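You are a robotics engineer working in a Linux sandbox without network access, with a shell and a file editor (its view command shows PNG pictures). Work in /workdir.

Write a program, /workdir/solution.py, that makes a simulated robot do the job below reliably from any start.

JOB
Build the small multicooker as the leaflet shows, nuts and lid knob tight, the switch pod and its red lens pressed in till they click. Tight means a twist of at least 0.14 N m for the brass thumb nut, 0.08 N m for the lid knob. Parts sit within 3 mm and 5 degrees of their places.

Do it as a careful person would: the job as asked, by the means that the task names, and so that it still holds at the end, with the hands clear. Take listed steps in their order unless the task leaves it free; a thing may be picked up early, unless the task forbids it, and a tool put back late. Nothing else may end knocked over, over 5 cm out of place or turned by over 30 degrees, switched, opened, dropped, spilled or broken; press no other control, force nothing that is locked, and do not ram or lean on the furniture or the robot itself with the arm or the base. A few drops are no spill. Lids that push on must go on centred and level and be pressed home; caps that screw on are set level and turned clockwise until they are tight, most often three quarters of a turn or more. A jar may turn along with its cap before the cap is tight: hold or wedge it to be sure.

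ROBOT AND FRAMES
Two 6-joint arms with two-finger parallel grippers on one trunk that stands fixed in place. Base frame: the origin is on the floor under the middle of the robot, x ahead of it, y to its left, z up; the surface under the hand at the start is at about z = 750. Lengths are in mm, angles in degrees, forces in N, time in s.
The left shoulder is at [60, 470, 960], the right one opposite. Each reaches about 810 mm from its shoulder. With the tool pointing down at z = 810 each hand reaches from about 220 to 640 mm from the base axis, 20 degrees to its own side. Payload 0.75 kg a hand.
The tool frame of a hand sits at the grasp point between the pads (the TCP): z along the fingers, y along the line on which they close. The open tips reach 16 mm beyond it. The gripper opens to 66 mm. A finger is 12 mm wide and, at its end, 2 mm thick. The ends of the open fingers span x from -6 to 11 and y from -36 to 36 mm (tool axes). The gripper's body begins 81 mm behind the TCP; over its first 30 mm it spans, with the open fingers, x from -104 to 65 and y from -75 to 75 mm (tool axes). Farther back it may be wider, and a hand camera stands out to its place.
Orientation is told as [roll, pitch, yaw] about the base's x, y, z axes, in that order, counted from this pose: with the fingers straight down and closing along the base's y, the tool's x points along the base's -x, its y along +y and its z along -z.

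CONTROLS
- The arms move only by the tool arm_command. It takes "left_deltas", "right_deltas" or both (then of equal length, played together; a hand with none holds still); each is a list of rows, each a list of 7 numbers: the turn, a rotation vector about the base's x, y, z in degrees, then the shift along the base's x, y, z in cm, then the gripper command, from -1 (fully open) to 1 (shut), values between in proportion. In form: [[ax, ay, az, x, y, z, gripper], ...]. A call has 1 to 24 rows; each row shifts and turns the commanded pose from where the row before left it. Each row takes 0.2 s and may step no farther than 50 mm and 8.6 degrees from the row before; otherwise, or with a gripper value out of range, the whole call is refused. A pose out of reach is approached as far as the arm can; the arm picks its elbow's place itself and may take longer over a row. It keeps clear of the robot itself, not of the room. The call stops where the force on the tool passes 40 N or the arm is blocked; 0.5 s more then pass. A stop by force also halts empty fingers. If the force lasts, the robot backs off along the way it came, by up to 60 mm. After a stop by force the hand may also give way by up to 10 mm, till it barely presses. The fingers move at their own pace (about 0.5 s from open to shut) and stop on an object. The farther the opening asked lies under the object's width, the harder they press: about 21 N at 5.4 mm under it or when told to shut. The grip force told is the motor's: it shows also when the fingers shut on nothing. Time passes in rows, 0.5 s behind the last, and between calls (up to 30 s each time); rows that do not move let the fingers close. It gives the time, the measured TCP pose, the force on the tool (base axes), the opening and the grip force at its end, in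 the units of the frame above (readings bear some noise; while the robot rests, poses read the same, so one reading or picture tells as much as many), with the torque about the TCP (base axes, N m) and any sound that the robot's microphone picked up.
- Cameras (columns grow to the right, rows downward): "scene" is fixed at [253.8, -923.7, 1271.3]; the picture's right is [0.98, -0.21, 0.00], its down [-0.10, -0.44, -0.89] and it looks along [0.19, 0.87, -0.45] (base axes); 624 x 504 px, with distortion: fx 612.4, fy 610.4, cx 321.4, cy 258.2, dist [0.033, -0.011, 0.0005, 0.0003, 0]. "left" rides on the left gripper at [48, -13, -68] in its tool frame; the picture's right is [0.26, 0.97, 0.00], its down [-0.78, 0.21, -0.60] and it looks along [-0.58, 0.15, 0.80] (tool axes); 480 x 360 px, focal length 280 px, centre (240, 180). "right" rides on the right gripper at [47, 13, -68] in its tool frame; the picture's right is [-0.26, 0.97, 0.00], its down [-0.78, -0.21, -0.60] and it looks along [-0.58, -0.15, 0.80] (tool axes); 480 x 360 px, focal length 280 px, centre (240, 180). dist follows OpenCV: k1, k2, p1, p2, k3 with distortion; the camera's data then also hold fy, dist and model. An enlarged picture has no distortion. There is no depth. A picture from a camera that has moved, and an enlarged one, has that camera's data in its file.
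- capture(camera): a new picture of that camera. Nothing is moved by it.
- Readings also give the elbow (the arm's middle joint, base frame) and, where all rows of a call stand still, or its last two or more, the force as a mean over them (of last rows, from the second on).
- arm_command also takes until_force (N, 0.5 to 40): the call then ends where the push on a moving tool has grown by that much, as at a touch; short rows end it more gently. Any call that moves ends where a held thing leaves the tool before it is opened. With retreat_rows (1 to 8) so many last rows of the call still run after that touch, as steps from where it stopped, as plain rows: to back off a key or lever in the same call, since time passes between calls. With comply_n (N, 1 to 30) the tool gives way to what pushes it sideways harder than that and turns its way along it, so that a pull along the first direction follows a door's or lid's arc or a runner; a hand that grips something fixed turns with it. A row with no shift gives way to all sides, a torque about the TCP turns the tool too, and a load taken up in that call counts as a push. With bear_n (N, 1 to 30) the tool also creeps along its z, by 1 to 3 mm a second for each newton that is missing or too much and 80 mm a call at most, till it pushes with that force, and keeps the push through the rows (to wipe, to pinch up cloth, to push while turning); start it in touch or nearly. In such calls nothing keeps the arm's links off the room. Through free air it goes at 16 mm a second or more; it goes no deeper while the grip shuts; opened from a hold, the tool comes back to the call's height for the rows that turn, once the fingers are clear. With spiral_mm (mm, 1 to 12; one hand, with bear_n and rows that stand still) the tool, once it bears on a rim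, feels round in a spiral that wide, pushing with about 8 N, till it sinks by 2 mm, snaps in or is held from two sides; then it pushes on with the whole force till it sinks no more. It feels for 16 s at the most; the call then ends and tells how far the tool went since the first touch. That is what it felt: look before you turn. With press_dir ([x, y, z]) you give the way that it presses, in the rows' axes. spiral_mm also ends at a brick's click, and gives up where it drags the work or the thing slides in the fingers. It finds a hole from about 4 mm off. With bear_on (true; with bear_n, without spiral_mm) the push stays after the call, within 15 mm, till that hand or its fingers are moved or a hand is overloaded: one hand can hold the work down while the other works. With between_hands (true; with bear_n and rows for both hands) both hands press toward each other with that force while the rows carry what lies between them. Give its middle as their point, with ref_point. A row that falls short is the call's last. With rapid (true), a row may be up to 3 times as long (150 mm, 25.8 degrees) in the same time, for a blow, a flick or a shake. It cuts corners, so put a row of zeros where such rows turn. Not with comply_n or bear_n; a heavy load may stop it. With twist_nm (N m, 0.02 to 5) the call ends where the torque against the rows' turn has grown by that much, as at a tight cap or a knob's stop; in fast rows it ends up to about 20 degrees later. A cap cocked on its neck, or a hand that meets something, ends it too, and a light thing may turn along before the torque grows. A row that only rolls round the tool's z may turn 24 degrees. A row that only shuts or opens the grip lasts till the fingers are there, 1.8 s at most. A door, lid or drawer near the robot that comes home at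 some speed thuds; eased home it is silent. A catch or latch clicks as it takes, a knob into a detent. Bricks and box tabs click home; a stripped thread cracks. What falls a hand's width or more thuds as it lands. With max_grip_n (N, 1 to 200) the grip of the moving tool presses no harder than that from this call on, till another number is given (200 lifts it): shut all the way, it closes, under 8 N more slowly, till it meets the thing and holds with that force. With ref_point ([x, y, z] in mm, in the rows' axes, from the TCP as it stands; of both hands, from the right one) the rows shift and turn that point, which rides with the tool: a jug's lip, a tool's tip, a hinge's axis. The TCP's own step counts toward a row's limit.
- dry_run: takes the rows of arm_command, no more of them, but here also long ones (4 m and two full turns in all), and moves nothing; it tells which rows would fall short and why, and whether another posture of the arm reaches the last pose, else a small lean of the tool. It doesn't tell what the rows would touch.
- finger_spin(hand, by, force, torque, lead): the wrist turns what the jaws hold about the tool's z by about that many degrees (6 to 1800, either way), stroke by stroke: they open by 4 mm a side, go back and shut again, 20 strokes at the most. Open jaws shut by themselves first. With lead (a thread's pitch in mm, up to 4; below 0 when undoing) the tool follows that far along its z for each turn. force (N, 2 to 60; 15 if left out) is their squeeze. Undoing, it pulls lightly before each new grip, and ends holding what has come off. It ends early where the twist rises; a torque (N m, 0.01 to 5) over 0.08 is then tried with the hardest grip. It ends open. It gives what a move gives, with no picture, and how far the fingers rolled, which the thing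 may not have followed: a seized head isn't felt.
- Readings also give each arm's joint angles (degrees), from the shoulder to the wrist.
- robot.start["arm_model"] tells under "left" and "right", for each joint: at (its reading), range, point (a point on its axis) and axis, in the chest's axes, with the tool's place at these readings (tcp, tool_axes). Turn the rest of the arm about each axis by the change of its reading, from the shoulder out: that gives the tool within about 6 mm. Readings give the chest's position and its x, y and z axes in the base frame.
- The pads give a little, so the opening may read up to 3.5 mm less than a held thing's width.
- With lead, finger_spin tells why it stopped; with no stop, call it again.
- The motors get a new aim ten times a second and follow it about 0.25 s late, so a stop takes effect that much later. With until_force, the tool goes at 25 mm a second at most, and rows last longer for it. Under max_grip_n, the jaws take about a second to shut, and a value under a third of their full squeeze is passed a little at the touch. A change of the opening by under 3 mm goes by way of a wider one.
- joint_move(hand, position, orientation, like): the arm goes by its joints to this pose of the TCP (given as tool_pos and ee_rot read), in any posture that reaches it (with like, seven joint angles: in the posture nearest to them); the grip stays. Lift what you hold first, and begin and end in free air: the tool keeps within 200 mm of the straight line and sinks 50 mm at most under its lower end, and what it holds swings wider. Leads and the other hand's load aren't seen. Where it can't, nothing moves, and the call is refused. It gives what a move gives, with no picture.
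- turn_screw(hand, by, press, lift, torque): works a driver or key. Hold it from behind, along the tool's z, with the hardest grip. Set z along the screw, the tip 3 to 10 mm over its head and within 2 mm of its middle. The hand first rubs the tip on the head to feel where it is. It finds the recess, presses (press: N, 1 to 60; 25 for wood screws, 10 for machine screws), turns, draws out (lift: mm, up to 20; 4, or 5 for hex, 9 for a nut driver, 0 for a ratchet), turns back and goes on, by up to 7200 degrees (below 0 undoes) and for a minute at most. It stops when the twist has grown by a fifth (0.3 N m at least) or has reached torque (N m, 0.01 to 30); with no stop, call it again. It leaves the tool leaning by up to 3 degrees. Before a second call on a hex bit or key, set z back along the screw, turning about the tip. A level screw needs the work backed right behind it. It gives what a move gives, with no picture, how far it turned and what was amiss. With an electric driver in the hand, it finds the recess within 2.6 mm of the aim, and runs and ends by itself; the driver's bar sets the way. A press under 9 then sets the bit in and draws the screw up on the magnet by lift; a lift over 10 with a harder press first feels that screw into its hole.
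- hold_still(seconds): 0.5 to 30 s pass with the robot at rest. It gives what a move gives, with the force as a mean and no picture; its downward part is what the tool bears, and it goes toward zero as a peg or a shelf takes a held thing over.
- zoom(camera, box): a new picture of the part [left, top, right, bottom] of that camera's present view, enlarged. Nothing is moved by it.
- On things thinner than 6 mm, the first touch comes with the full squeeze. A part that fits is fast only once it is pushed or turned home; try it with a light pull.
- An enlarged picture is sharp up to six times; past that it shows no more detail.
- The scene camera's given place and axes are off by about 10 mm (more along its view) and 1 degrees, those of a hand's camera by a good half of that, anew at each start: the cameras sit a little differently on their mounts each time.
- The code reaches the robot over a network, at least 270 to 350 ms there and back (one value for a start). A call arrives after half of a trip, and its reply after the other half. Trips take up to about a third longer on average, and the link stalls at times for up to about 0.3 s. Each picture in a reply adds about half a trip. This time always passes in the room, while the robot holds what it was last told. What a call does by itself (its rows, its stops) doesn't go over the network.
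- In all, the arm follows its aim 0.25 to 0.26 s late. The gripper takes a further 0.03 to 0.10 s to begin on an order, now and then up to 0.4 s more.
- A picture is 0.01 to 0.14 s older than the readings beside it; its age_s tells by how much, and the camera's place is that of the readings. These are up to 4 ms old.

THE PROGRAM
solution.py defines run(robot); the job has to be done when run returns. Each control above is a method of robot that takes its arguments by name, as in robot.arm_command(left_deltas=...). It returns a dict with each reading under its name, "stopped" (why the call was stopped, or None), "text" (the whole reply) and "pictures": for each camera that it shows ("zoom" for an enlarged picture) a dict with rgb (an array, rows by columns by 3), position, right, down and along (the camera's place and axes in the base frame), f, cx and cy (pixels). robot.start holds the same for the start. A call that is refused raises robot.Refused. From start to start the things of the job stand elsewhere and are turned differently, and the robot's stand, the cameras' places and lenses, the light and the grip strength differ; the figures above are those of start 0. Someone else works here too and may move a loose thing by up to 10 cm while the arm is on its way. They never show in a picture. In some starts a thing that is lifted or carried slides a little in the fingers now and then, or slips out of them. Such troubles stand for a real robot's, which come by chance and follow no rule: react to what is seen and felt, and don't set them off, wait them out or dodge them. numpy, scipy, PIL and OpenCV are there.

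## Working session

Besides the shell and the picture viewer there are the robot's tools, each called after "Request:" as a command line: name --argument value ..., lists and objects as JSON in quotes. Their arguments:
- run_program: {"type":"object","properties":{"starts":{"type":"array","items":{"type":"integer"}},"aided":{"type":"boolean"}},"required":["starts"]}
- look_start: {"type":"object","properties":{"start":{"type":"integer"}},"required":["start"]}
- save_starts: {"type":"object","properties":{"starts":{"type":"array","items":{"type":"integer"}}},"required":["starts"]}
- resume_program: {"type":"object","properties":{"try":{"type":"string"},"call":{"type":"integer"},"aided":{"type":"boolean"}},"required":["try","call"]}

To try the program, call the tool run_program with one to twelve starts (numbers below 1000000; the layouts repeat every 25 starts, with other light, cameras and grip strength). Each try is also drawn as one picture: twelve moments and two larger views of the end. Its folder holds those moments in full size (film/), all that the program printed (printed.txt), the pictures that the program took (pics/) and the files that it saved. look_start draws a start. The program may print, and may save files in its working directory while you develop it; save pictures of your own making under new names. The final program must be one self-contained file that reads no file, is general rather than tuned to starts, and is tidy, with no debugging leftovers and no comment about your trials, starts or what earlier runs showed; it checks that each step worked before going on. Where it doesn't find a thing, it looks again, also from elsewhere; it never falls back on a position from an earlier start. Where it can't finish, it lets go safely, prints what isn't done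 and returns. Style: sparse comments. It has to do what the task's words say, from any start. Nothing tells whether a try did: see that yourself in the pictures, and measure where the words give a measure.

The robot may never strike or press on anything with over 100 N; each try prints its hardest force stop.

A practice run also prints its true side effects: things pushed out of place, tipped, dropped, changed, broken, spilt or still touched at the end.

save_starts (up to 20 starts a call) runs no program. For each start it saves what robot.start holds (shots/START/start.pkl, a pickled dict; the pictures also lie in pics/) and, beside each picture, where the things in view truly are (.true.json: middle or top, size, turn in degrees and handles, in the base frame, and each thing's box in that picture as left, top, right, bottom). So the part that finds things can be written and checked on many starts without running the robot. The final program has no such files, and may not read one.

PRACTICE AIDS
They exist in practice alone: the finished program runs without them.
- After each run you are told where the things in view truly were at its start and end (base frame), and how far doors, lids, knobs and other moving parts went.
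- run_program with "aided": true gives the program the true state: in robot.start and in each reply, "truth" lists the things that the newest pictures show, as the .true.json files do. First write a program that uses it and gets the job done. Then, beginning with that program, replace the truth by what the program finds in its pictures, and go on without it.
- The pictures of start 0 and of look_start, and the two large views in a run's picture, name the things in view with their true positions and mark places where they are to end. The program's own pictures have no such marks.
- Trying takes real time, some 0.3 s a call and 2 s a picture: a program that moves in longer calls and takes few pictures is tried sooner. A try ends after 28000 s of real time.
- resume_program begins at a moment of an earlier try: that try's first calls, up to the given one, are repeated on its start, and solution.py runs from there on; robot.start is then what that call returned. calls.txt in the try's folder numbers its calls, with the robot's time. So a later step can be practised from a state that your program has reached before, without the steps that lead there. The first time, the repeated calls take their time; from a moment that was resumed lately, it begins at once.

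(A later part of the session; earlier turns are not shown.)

View /workdir/tmp/m1.png

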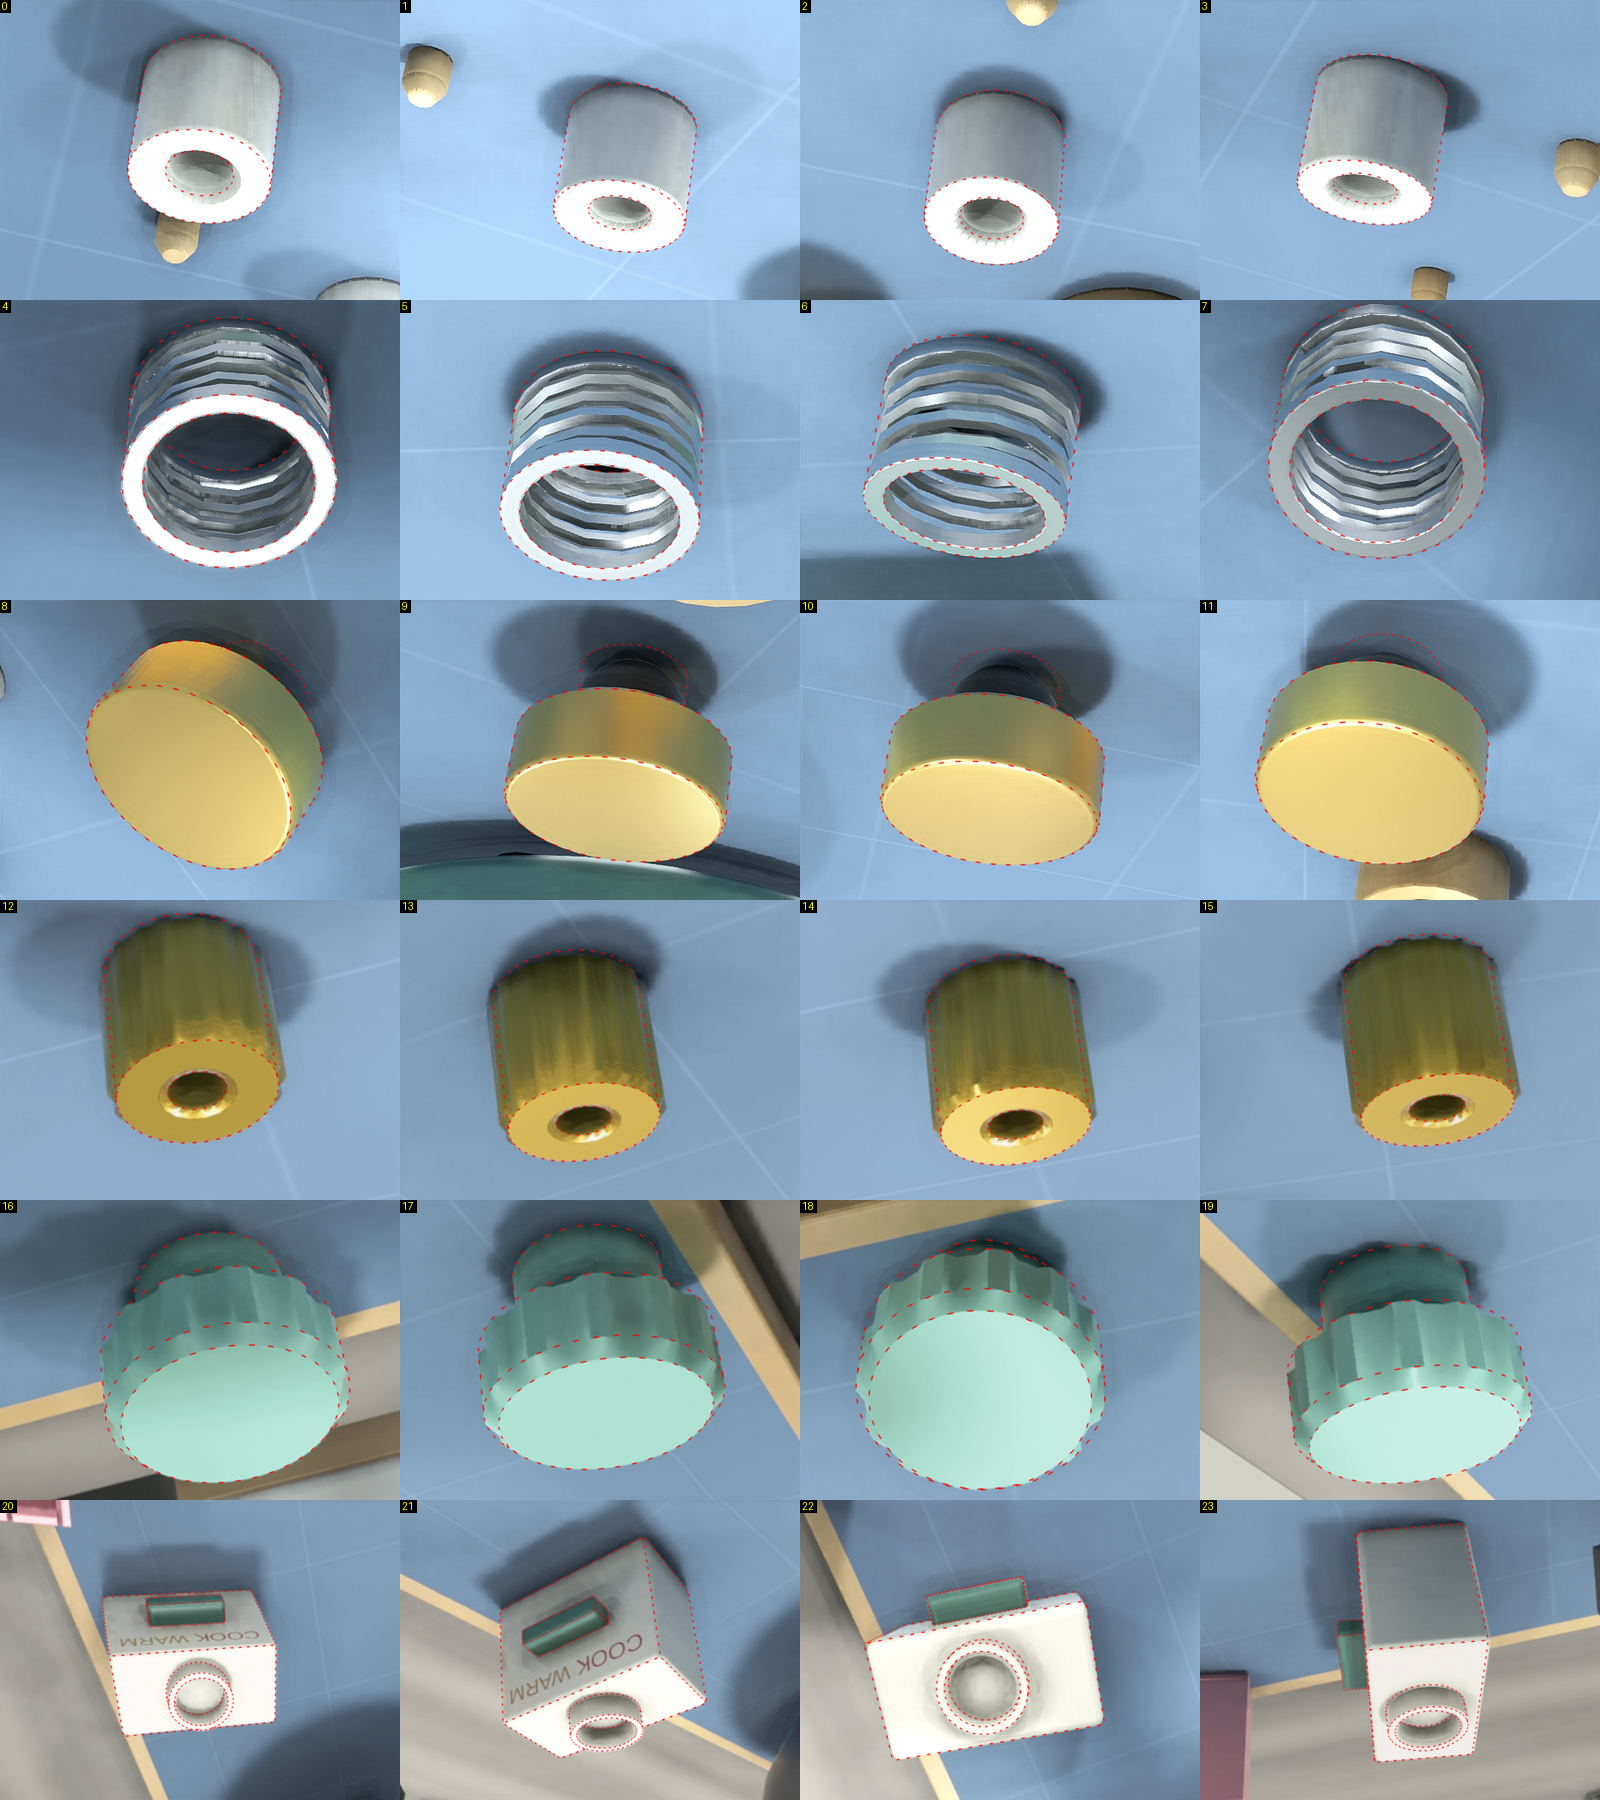

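View /workdir/tmp/m2.png

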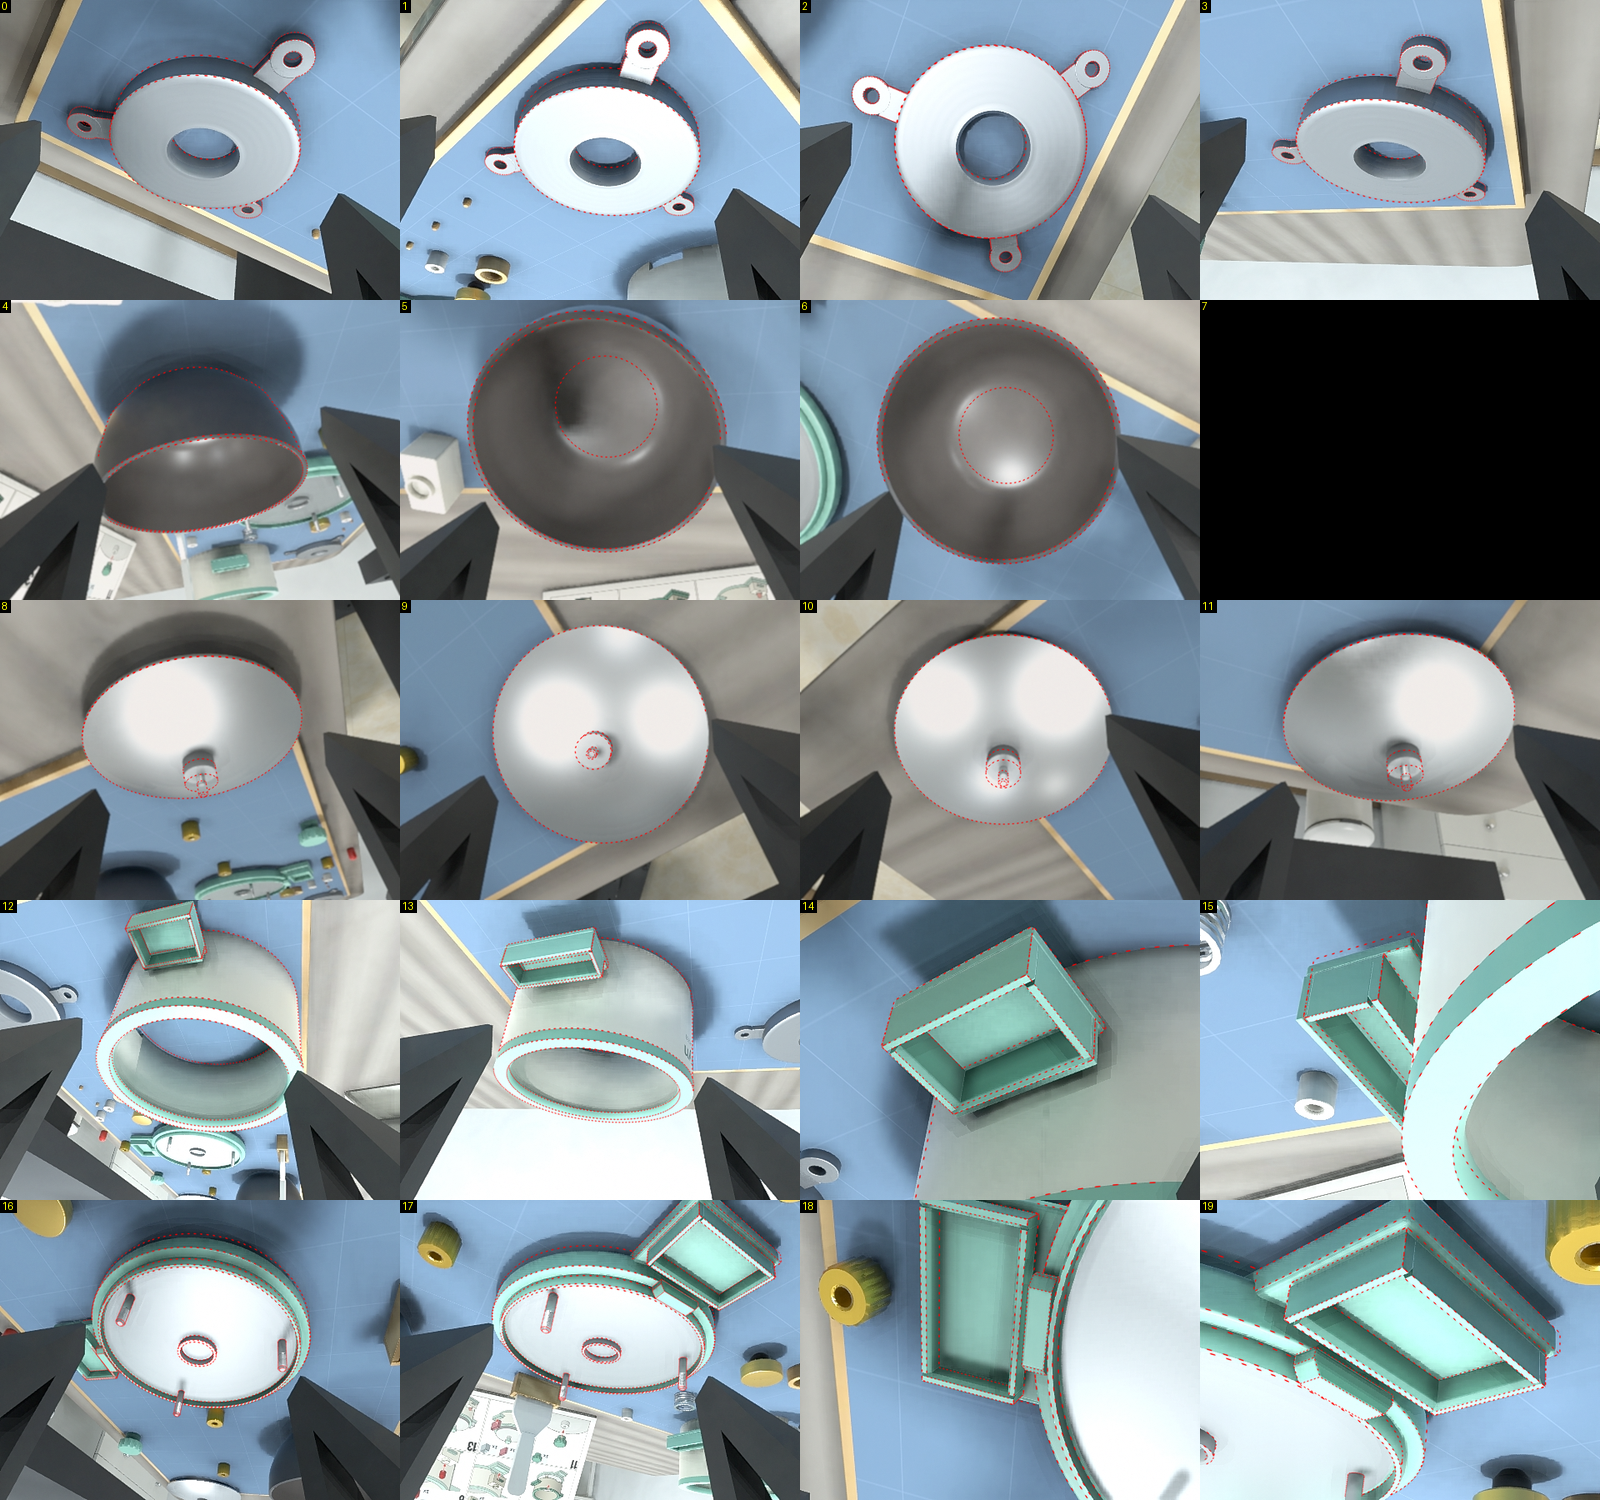

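```bash
cd /workdir && ls && wc -l src/* tools/* && cat src/a_geom.py
```

```text
pics
runs
shots
solution.py
src
start0
tmp
tools
  139 src/a_geom.py
  197 src/b_calib.py
  191 src/c_solids.py
  135 src/d_view.py
  145 src/e_rig.py
   81 src/f_parts.py
   42 tools/base0.py
    5 tools/build.py
   10 tools/dev.py
   11 tools/draw.py
   10 tools/kin.py
   17 tools/mont.py
    7 tools/tr.py
   55 tools/tune.py
   38 tools/x1.py
   35 tools/x2.py
   59 tools/x3.py
   25 tools/x4.py
 1202 total
"""Builds the small multicooker with two arms, guided by the hand cameras."""
import itertools

import cv2
import numpy as np
from scipy.spatial import ConvexHull
from scipy.spatial.transform import Rotation

MAT_Z, TABLE_Z = 762.0, 750.0
EX, EY, EZ = np.eye(3)


# ---------------------------------------------------------------- poses

def rot(axis, degrees):
    """Rotation matrices about x (0), y (1) or z (2), for one angle or an array of them."""
    a = np.radians(degrees)
    i, j = (axis + 1) % 3, (axis + 2) % 3
    R = np.zeros(np.shape(a) + (3, 3))
    R[..., axis, axis] = 1
    R[..., i, i] = R[..., j, j] = np.cos(a)
    R[..., j, i] = np.sin(a)
    R[..., i, j] = -np.sin(a)
    return R


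def rotvec(degrees):
    return cv2.Rodrigues(np.radians(np.asarray(degrees, float)))[0]


def turn_of(R):
    return Rotation.from_matrix(R).as_rotvec(degrees=True)


def pose(p=(0, 0, 0), R=np.eye(3)):
    p = np.asarray(p, float)
    T = np.zeros(np.broadcast_shapes(p.shape[:-1], R.shape[:-2]) + (4, 4))
    T[..., :3, :3], T[..., :3, 3], T[..., 3, 3] = R, p, 1
    return T


def inv(T):
    R = np.swapaxes(T[..., :3, :3], -1, -2)
    return pose(-(R @ T[..., :3, 3:])[..., 0], R)


def apply(T, points):
    return np.asarray(points, float) @ np.swapaxes(T[..., :3, :3], -1, -2) + (
        T[..., None, :3, 3] if T.ndim > 2 else T[:3, 3])


def shifted(T, offset):
    return pose(T[..., :3, 3] + offset, T[..., :3, :3])


def nudged(T, step, pivot=None):
    """T turned by step[:3] (degrees) about the pivot, then shifted by step[3:]."""
    pivot = T[:3, 3] if pivot is None else pivot
    R = rotvec(step[:3])
    return pose(R @ (T[:3, 3] - pivot) + pivot + step[3:], R @ T[:3, :3])


def gap(A, B):
    """The turn and the shift that lead from A to B."""
    return np.r_[turn_of(B[:3, :3] @ A[:3, :3].T), B[:3, 3] - A[:3, 3]]


def norm(v):
    return np.sqrt(np.sum(np.square(v), axis=-1))


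def unit(v):
    return v / np.maximum(norm(v), 1e-9)[..., None]


def wrap(degrees, period=360.0):
    return (degrees + period / 2) % period - period / 2


def heading(v):
    return np.degrees(np.arctan2(v[..., 1], v[..., 0]))


def tilt_of(T):
    return np.degrees(np.arccos(np.clip(T[..., 2, 2], -1, 1)))


def tool_axes(yaw, lean=0.0):
    """Fingers down, closing across the heading `yaw`, their tips leaning that way by `lean`."""
    return rot(2, yaw) @ rot(1, 180.0 - np.asarray(lean, float))


# ---------------------------------------------------------------- kinematics

UPPER, UPPER_BEND, FORE, HAND = 305.94, 11.31, 300.0, 199.7
JOINT_LOW = np.array([-170, -100, 14, -170, 8, -172.0])
JOINT_HIGH = np.array([170, 69, 172, 170, 123, 172.0])


class Chain:
    """The six joints of one arm; the left one is the mirror image of the right."""

    def __init__(self, side, shoulder):
        self.side, self.shoulder = side, np.asarray(shoulder, float)

    def links(self, q):
        q = np.moveaxis(np.asarray(q, float), -1, 0)
        waist = rot(2, self.side * q[0])
        fore = waist @ rot(1, q[1] + q[2])
        elbow = self.shoulder + UPPER * (waist @ rot(1, q[1] + UPPER_BEND))[..., 2]
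        wrist = elbow + FORE * fore[..., 2]
        rolled = fore @ rot(2, self.side * q[3])
        R = rolled @ rot(1, q[4]) @ rot(2, self.side * q[5])
        return waist, fore, rolled, elbow, wrist, pose(wrist + HAND * R[..., 2], R)

    def forward(self, q):
        return self.links(q)[-1]

    def inverse(self, T):
        """Joint angles for the tool poses T; an arm too short gets an elbow angle under its limit."""
        R = T[..., :3, :3]
        d = T[..., :3, 3] - HAND * R[..., 2] - self.shoulder
        reach = norm(d)
        bend = np.arccos(np.clip((reach ** 2 - UPPER ** 2 - FORE ** 2) / (2 * UPPER * FORE), -1, 1))
        upper = np.arctan2(norm(d[..., :2]), d[..., 2]) - np.arctan2(FORE * np.sin(bend), UPPER + FORE * np.cos(bend))
        waist, lift, elbow = heading(d), np.degrees(upper) - UPPER_BEND, np.degrees(bend) + UPPER_BEND
        M = np.swapaxes(rot(2, waist) @ rot(1, lift + elbow), -1, -2) @ R
        roll, spin = heading(M[..., :, 2]), np.degrees(np.arctan2(M[..., 2, 1], -M[..., 2, 0]))
        return np.stack([self.side * waist, lift, elbow, self.side * roll, tilt_of(M), self.side * spin], -1)

    def jacobian(self, q, point):
        """Turn (degrees) and shift of `point` (mm) per degree of each joint, and the joints' load."""
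        waist, fore, rolled, elbow, wrist, T = self.links(q)
        axes = np.array([self.side * EZ, waist[:, 1], waist[:, 1], self.side * fore[:, 2], rolled[:, 1],
                         self.side * T[:3, 2]])
        pivots = np.array([self.shoulder, self.shoulder, elbow, wrist, wrist, wrist])
        masses = [(0.8, (self.shoulder + elbow) / 2, 2), (0.8, (elbow + wrist) / 2, 3), (0.9, wrist + 80 * T[:3, 2], 6)]
        load = sum(-0.00981 * m * (np.arange(6) < n) * np.sum(np.cross(c - pivots, EZ) * axes, 1) for m, c, n in masses)
        return np.c_[axes, np.radians(np.cross(axes, point - pivots))].T, load
```

```bash
cd /workdir && cat src/b_calib.py src/c_solids.py
```

```text
# ---------------------------------------------------------------- pictures and self-calibration

GRID = 50.0
MOUNTS = {"left": pose([47.5, -12.6, -68.4], rot(2, 75.17) @ rot(0, -36.66)),
          "right": pose([47.1, 12.4, -67.1], rot(2, 104.83) @ rot(0, -36.66))}


def sample(image, uv):
    """Bilinear values of the image at picture coordinates of any shape."""
    flat = np.asarray(uv, np.float32).reshape(-1, 2) - 0.5
    count, width = len(flat), 4096
    if count == 0:
        return np.zeros(np.shape(uv)[:-1] + image.shape[2:], np.float32)
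    if count > width:
        flat = np.r_[flat, np.zeros((-count % width, 2), np.float32)]
    out = cv2.remap(image, flat.reshape(-1, min(count, width), 2), None, cv2.INTER_LINEAR,
                    borderMode=cv2.BORDER_REPLICATE)
    return out.reshape((-1,) + image.shape[2:])[:count].reshape(np.shape(uv)[:-1] + image.shape[2:])


def blur(image, sigma):
    return cv2.GaussianBlur(image, (0, 0), sigma)


def mat_pixels(rgb):
    r, g, b = np.moveaxis(np.log(blur(rgb, 1.0) + 4), -1, 0)
    return (b - r > 0.22) & (b - g > 0.08) & (g - r > 0.06) & (b > 3.8)


def grid_marks(rgb):
    """Points on the faint lines of the mat, and the lines' directions there."""
    mat = cv2.erode(mat_pixels(rgb).astype(np.uint8), np.ones((9, 9), np.uint8), borderValue=0) > 0
    if mat.sum() < 1500:
        return np.zeros((0, 2)), np.zeros((0, 2))
    gy, gx = np.gradient(blur(np.log(rgb.sum(2) + 20), 1.4))
    gxy, gxx = np.gradient(gx)
    gyy = np.gradient(gy, axis=0)
    a, b = blur((gyy - gxx) / 2, 1.2), blur(-gxy, 1.2)
    angle = 0.5 * np.arctan2(b, a)
    nx, ny = np.cos(angle), np.sin(angle)
    ridge = -(gxx * nx * nx + 2 * gxy * nx * ny + gyy * ny * ny)
    floor = max(2.5 * np.percentile(np.abs(ridge[mat]), 60), 4e-4)
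    rows, cols = np.nonzero(mat & (ridge > floor) & (np.hypot(a, b) > 0.3 * ridge))
    at, across = np.c_[cols, rows] + 0.5, np.c_[nx[rows, cols], ny[rows, cols]]
    mid, low, high = ridge[rows, cols], sample(ridge, at - across), sample(ridge, at + across)
    peak = (mid > low) & (mid >= high)
    at = at[peak] + across[peak] * (0.5 * (low - high)[peak] / (low - 2 * mid + high)[peak])[:, None]
    return at, across[peak][:, ::-1] * [-1, 1]


def fit_grid(rays, line_rays, f, camera, spread, lines_at):
    """Fits the camera's pose to the mat's grid, given the covariance `spread` of the guess `camera`.

    Returns the step from the guess, the information that the grid holds about it and the count of
    points that agree, or None. The shift is known only up to whole squares.
    """
    def hits(T, directions):
        w = directions @ T[:3, :3].T
        depth = (MAT_Z - T[2, 3]) / np.minimum(w[:, 2], -1e-3)
        return w * depth[:, None], depth

    def errors(step):
        T = nudged(camera, step)
        arm, depth = hits(T, rays)
        off = wrap((arm + T[:3, 3])[index, axis] - lines_at[axis], GRID)
        slope = np.eye(3)[axis] - np.outer(arm[index, axis] / arm[:, 2], EZ)
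        scale = f / depth / norm(slope)
        return off, scale, np.c_[np.radians(np.cross(arm, slope)), slope] * scale[:, None]

    arm, depth = hits(camera, rays)
    course = heading(hits(camera, line_rays)[0] - arm)
    loose = np.sqrt(np.diag(spread)[:3]).max() > 0.8
    keep = (np.abs(wrap(course, 90)) < (16 if loose else 10)) & (depth < 450)
    rays, axis = rays[keep], (np.abs(wrap(course[keep], 180)) < 45).astype(int)
    index = np.arange(len(rays))
    if min(np.sum(axis == 0), np.sum(axis == 1)) < 25:
        return None
    prior, best = np.linalg.inv(spread), None
    prior[3:5], prior[:, 3:5] = 0, 0
    prior[:3, :3] = np.linalg.inv(spread[:3, :3])
    prior[:3, 5], prior[5, :3], prior[5, 5] = 0, 0, 1 / spread[5, 5]
    for turn in itertools.product(*[(0, -4, 4) if loose else (0,)] * 3):
        step = np.r_[turn, 0, 0, 0.0]
        phase = np.exp(2j * np.pi * errors(step)[0] / GRID)
        step[3:5] = [-np.angle(phase[axis == k].sum()) * GRID / (2 * np.pi) for k in (0, 1)]
        for width in (12, 8, 6, 4, 3, 2, 1.5, 1, 0.7, 0.5, 0.4, 0.4):
            off, scale, J = errors(step)
            weight = 0.25 / (width ** 2 + (off * scale) ** 2) / (1 + (off * scale / (4 * width)) ** 4)
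            info = J.T @ (J * weight[:, None])
            step -= np.linalg.solve(info + prior + 1e-6 * np.eye(6), J.T @ (weight * off * scale) + prior @ step)
        agree = np.abs(off * scale) < 0.8
        if min(agree[axis == 0].sum(), agree[axis == 1].sum()) > 20 and (best is None or agree.sum() > best[2]):
            best = step, info, int(agree.sum())
    return best if best and best[2] > max(70, 0.35 * len(rays)) else None


class Calibration:
    """Learns, from the grid, how far the joints and cameras of both arms truly lie from their readings.

    Each arm has six joint offsets, four sags under load and five mount errors; the last two
    values tell where the grid's lines lie.
    """
    PRIOR = np.diag(np.square([0.7, 0.6, 0.6, 2.5, 2.5, 3, 0.1, 0.2, 0.5, 0.5, 0.6, 0.6, 5, 5, 5] * 2 + [40, 40]))
    SLOP = np.diag(np.square([0.17, 0.17, 0.12, 0.6, 0.6, 0.6]))

    def __init__(self, chains):
        self.chains = chains
        self.x, self.P = np.zeros(32), self.PRIOR

    @staticmethod
    def span(hand):
        return slice(0, 15) if hand == "left" else slice(15, 30)

    def joint_errors(self, hand, q):
        x = self.x[self.span(hand)]
        return x[:6] + np.r_[0, x[6:10], 0] * self.chains[hand].jacobian(q, np.zeros(3))[1]

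    def mount(self, hand):
        x = self.x[self.span(hand)]
        return nudged(MOUNTS[hand], np.r_[x[10:12], 0, x[12:]])

    def tool(self, hand, q):
        return self.chains[hand].forward(q + self.joint_errors(hand, q))

    def camera(self, hand, q):
        """The camera's pose at the readings q, and how it depends on the values learnt."""
        tool = self.tool(hand, q)
        camera = tool @ self.mount(hand)
        J, load = self.chains[hand].jacobian(q + self.joint_errors(hand, q), camera[:3, 3])
        H = np.zeros((6, 32))
        H[:, self.span(hand)] = np.c_[J, (J * load)[:, 1:5], np.kron(np.eye(2), tool[:3, :3])[:, [0, 1, 3, 4, 5]]]
        H[3, 30] = H[4, 31] = -1
        return camera, H

    def measure(self, hand, q, picture, slop):
        """The pose that the grid gives the camera, up to whole squares, and its covariance."""
        camera, H = self.camera(hand, q)
        at, along = grid_marks(picture["rgb"].astype(np.float32))
        rays, line_rays = (np.c_[(uv - [picture["cx"], picture["cy"]]) / picture["f"], np.ones(len(uv))]
                           for uv in (at, at + along))
        fit = fit_grid(rays, line_rays, picture["f"], camera, H @ self.P @ H.T + slop, self.x[30:])
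        if fit is None:
            return None
        return (shifted(nudged(camera, fit[0]), np.r_[-self.x[30:], 0]),
                np.linalg.inv(fit[1] + np.diag([0.04] * 3 + [1e-3] * 3)))

    def options(self, hand, q, measured, noise):
        """For each way to count the squares: its cost, the camera's pose and what it would teach."""
        camera, H = self.camera(hand, q)
        step = gap(camera, shifted(measured, np.r_[self.x[30:], 0]))
        step[3:5] = wrap(step[3:5], GRID)
        gate = np.linalg.inv(H @ self.P @ H.T + noise)
        gain = self.P @ H.T @ gate
        steps = [step + np.r_[0, 0, 0, i, j, 0] * GRID for i in (-1, 0, 1) for j in (-1, 0, 1)]
        return sorted(((s @ gate @ s, s, self.x + gain @ s, self.P - gain @ H @ self.P) for s in steps),
                      key=lambda option: option[0])

    def begin(self, shots):
        """Calibrates from the first pictures (hand, readings, picture), trying how their squares may count."""
        self.x, self.P = np.zeros(32), self.PRIOR
        seen = [(hand, q) + fit for hand, q, picture in shots for fit in [self.measure(hand, q, picture, self.SLOP)] if fit]
        beam = [(0.0, self.x, self.P, [])]
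        for hand, q, measured, noise in sorted(seen, key=lambda s: np.trace(s[3])):
            grown = [(cost + 40, x, P, used) for cost, x, P, used in beam]
            for cost, self.x, self.P, used in beam:
                grown += [(cost + c, x, P, used + [(hand, q, measured, noise)])
                          for c, _, x, P in self.options(hand, q, measured, noise + 3 * self.SLOP)[:4]]
            beam = sorted(grown, key=lambda b: b[0])[:30]
        _, self.x, _, used = beam[0]
        for _ in range(3):
            info = np.linalg.inv(self.PRIOR)
            pull = -info @ self.x
            for hand, q, measured, noise in used:
                H, weight = self.camera(hand, q)[1], np.linalg.inv(noise + self.SLOP)
                info += H.T @ weight @ H
                pull += H.T @ weight @ self.options(hand, q, measured, noise + self.SLOP)[0][1]
            self.P = np.linalg.inv(info)
            self.x = self.x + self.P @ pull
        self.P = self.P - self.P[:, 30:] @ np.linalg.solve(self.P[30:, 30:], self.P[30:])
        return {hand: sum(u[0] == hand for u in used) for hand in self.chains}

    def locate(self, hand, q, picture, learn):
        """The true pose of the camera that took the picture, or None where too little grid shows."""
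        slop = self.SLOP * (1 if learn else 6)
        fit = self.measure(hand, q, picture, slop)
        if fit is None:
            return None
        camera, H = self.camera(hand, q)
        spread = H @ self.P @ H.T + slop
        cost, step, x, P = self.options(hand, q, fit[0], fit[1] + slop)[0]
        if cost > 80:
            return None
        if learn and cost < 30:
            self.x, self.P = x, P
        return nudged(camera, spread @ np.linalg.solve(spread + fit[1], step))


# ---------------------------------------------------------------- solids

def ring_points(radius, z, count):
    a = np.radians((np.arange(count) + 0.5) * 360 / count)
    return np.c_[radius * np.cos(a), radius * np.sin(a), np.full(count, z)]


class Turned:
    """A piece with the cross-section `profile` (radius, height; anticlockwise) about an upright axis.

    A corner given with a third number is rounded by that radius.
    """

    def __init__(self, colour, profile, at=(0, 0), creases=True):
        self.colour, self.at = colour, np.r_[at, 0.0]
        corners, sharp = [], []
        for before, corner, after in zip(profile[-1:] + profile[:-1], profile, profile[1:] + profile[:1]):
            p = np.array(corner[:2], float)
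            a, b = unit(np.array(before[:2]) - p), unit(np.array(after[:2]) - p)
            if len(corner) == 3:
                corners += [p + corner[2] * a, p + 0.29 * corner[2] * (a + b), p + corner[2] * b]
                sharp += [False, creases, False]
            else:
                corners.append(p)
                sharp.append(creases and a @ b > -0.85)
        self.start = np.array(corners)
        self.run = np.roll(self.start, -1, 0) - self.start
        self.normal = unit(self.run[:, ::-1] * [1, -1])
        self.faces = 2 * self.start[:, 0] + self.run[:, 0] > 0
        low, high, radius = self.start[:, 1].min(), self.start[:, 1].max(), self.start[:, 0].max()
        self.centre, self.radius = self.at + EZ * (low + high) / 2, np.hypot(radius, (high - low) / 2)
        self.spacing = np.clip(radius / 6, 0.8, 4)
        edges, skin = [], []
        for k, (r, z) in enumerate(self.start):
            if r > 0:
                count = int(2 * np.pi * r / self.spacing) + 4
                out = ring_points(1, 0, count)
                sides = [out * n[0] + EZ * n[1] for n in self.normal[[k - 1, k]]]
                edges.append(np.c_[self.at + ring_points(r, z, count), np.cross(EZ, out) * 2 * np.pi * r / count,
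                                   sides[0], sides[1], np.full(count, sharp[k])])
            for r, z in self.stations(k, 2 * self.spacing) if self.faces[k] and norm(self.run[k]) > 1.5 else ():
                count = int(np.pi * r / self.spacing) + 3
                skin.append(np.c_[self.at + ring_points(r, z, count),
                                  ring_points(self.normal[k, 0], self.normal[k, 1], count)])
        self.edges, self.skin = np.vstack(edges), np.vstack(skin)
        self.flanks = np.array([np.r_[p, self.run[k] / len(ps), self.normal[k]] for k in np.nonzero(self.faces)[0]
                                for ps in [self.stations(k, self.spacing)] for p in ps if abs(self.normal[k, 0]) > 0.1])

    def stations(self, k, spacing):
        count = int(norm(self.run[k]) / spacing) + 1
        return self.start[k] + self.run[k] * ((np.arange(count) + 0.5) / count)[:, None]

    def limbs(self, eye):
        """Where the sight grazes the curved faces: points, their runs and normals."""
        e = eye - self.at
        r, z, dr, dz, nr, nz = self.flanks.T
        cosine = (r + (z - e[2]) * nz / nr) / max(norm(e[:2]), 1e-6)
        found = []
        for sign in (1, -1):
            a = np.arctan2(e[1], e[0]) + sign * np.arccos(np.clip(cosine, -1, 1))
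            c, s = np.cos(a), np.sin(a)
            found.append(np.c_[r * c + self.at[0], r * s + self.at[1], z, dr * c, dr * s, dz,
                               nr * c, nr * s, nz][(np.abs(cosine) < 1) & (nr > 0)])
        return np.vstack(found)

    def blocks(self, points, eye):
        p, d = (points - self.at)[:, None], (eye - points)[:, None]
        (r0, z0), (dr, dz) = self.start[self.faces].T, self.run[self.faces].T
        dz = np.where(np.abs(dz) < 0.01, 0.01, dz)
        u, v = r0 + (p[..., 2] - z0) * dr / dz, d[..., 2] * dr / dz
        a = np.sum(d[..., :2] ** 2, -1) - v * v
        b = np.sum(d[..., :2] * p[..., :2], -1) - u * v
        square = b * b - a * (np.sum(p[..., :2] ** 2, -1) - u * u)
        t = (-b + np.array([1, -1])[:, None, None] * np.sqrt(np.abs(square))) / (a + 1e-12)
        share = (p[..., 2] + t * d[..., 2] - z0) / dz
        return np.any((square > 0) & (t > 0) & (t < 1) & (share >= 0) & (share <= 1), axis=(0, 2))

    def distance(self, points):
        p = points - self.at
        r, z = norm(p[:, :2])[:, None] - self.start[:, 0], p[:, 2:] - self.start[:, 1]
        dr, dz = self.run.T
        t = np.clip((r * dr + z * dz) / (dr * dr + dz * dz + 1e-9), 0, 1)
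        nearest = np.sqrt(((r - t * dr) ** 2 + (z - t * dz) ** 2)[:, self.faces].min(1))
        crossings = ((z < 0) != (z < dz)) & (r < dr * z / np.where(dz == 0, 1, dz))
        return np.where(crossings.sum(1) % 2, -nearest, nearest)


class Block:
    """A convex piece with flat sides, given by its corners."""

    def __init__(self, colour, corners, creases=True):
        self.colour, self.corners = colour, np.asarray(corners, float)
        hull = ConvexHull(self.corners)
        self.planes = np.unique(hull.equations.round(5), axis=0)
        self.low, self.high = self.corners.min(0), self.corners.max(0)
        self.centre, self.radius = (self.low + self.high) / 2, norm(self.high - self.low) / 2
        spacing = np.clip(self.radius / 12, 1, 2.5)
        edges, skin = [], []
        for k, (face, others) in enumerate(zip(hull.simplices, hull.neighbors)):
            normal, ends = hull.equations[k, :3], self.corners[face]
            for i, other in enumerate(others):
                a, b, beside = ends[i - 1], ends[i - 2], hull.equations[other, :3]
                count = int(norm(b - a) / spacing) + 1
                if other > k and normal @ beside < 0.9999:
                    edges += [np.r_[a + (b - a) * (j + 0.5) / count, (b - a) / count, normal, beside,
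                                    creases and normal @ beside < 0.85] for j in range(count)]
            count = int(norm(np.cross(ends[1] - ends[0], ends[2] - ends[0])) / (10 * spacing ** 2) + 0.7)
            for j in range(count):
                u, v = np.sqrt((j + 0.5) / count), (0.5 + 0.618 * j) % 1
                skin.append(np.r_[np.array([1 - u, u * v, u * (1 - v)]) @ ends, normal])
        self.edges, self.skin = np.array(edges), np.reshape(skin, (-1, 6))

    def limbs(self, eye):
        return np.zeros((0, 9))

    def blocks(self, points, eye):
        height = points @ self.planes[:, :3].T + self.planes[:, 3]
        rate = (eye - points) @ self.planes[:, :3].T + 1e-12
        t = -height / rate
        return np.where(rate < 0, t, 0).max(1).clip(0) < np.where(rate > 0, t, 1).min(1).clip(None, 1)

    def distance(self, points):
        outside = norm(np.maximum(np.maximum(self.low - points, points - self.high), 0))
        height = (points @ self.planes[:, :3].T + self.planes[:, 3]).max(1)
        return np.where(outside > 0, np.maximum(outside, height), height)


def box(colour, xs, ys, zs, turn=0.0, creases=True):
    return Block(colour, np.array(list(itertools.product(xs, ys, zs))) @ rot(2, turn).T, creases)


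def walls(colour, xs, ys, zs, thickness):
    """The four walls of an open box with these outer measures."""
    inner = (ys[0] + thickness, ys[1] - thickness)
    return [box(colour, (xs[0], xs[0] + thickness), ys, zs), box(colour, (xs[1] - thickness, xs[1]), ys, zs),
            box(colour, xs, (ys[0], inner[0]), zs), box(colour, xs, (inner[1], ys[1]), zs)]


class Shape:
    """A rigid union of pieces."""

    def __init__(self, *pieces):
        self.pieces = pieces
        edges = np.vstack([p.edges for p in pieces])
        self.points = np.vstack([edges[:, :3]] + [p.skin[:, :3] for p in pieces])
        self.centre = (self.points.min(0) + self.points.max(0)) / 2
        self.radius = norm(self.points - self.centre).max()
        signs = np.array([(1, 1), (1, -1), (-1, 1)])
        free = np.array([self.distance(edges[:, :3] + 0.15 * (a * edges[:, 6:9] + b * edges[:, 9:12])) > 0
                         for a, b in signs])
        sharp = edges[:, 12] > 0
        edges[sharp, 6:12] *= np.repeat(signs[free.argmax(0)], 3, 1)[sharp]
        self.edges = np.c_[edges, free.sum(0) - 2][np.where(sharp, free.sum(0) % 2 == 1, free[0])]
        self.skin = np.vstack([p.skin for p in pieces])
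        self.colours = np.concatenate([np.full(len(p.skin), p.colour) for p in pieces])

    def distance(self, points, within=np.inf):
        """Signed distances of the points; those over `within` may be told as that."""
        found = np.zeros(len(points)) + within
        for piece in self.pieces:
            near = np.nonzero(norm(points - piece.centre) < piece.radius + within)[0]
            if len(near):
                found[near] = np.minimum(found[near], piece.distance(points[near]))
        return found

    def blocks(self, points, eye):
        """Which of the points this shape hides from the eye."""
        hidden, sight = np.zeros(len(points), bool), unit(points - eye)
        for piece in self.pieces:
            along = sight @ (piece.centre - eye)
            near = np.nonzero(~hidden & (np.sum((piece.centre - eye) ** 2) - along ** 2 < piece.radius ** 2))[0]
            if len(near):
                hidden[near] = piece.blocks(points[near], eye)
        return hidden

    def lines(self, eye, up=EZ):
        """The edges and limbs that show from the eye.

        Each has a point, its run, a point just off the surface and, for a crease, the way in which
        it gets brighter: faces that look upward are the lighter ones.
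        """
        e = self.edges
        facing = [np.sum((eye - e[:, :3]) * e[:, k:k + 3], 1) > 0 for k in (6, 9)]
        apart = e[:, 6:9] - e[:, 9:12]
        lighter = apart * (e[:, 13] * (apart @ up) * facing[0] * facing[1])[:, None]
        found = np.c_[e[:, :6], unit(e[:, 6:9] + e[:, 9:12]), lighter][(facing[0] != facing[1]) | (facing[0] & (e[:, 12] > 0))]
        found = np.vstack([found] + [np.c_[limbs, 0 * limbs[:, :3]] for p in self.pieces for limbs in [p.limbs(eye)]])
        found[:, 6:9] = found[:, :3] + 0.25 * found[:, 6:9]
        return found[~self.blocks(found[:, 6:9], eye)]
```

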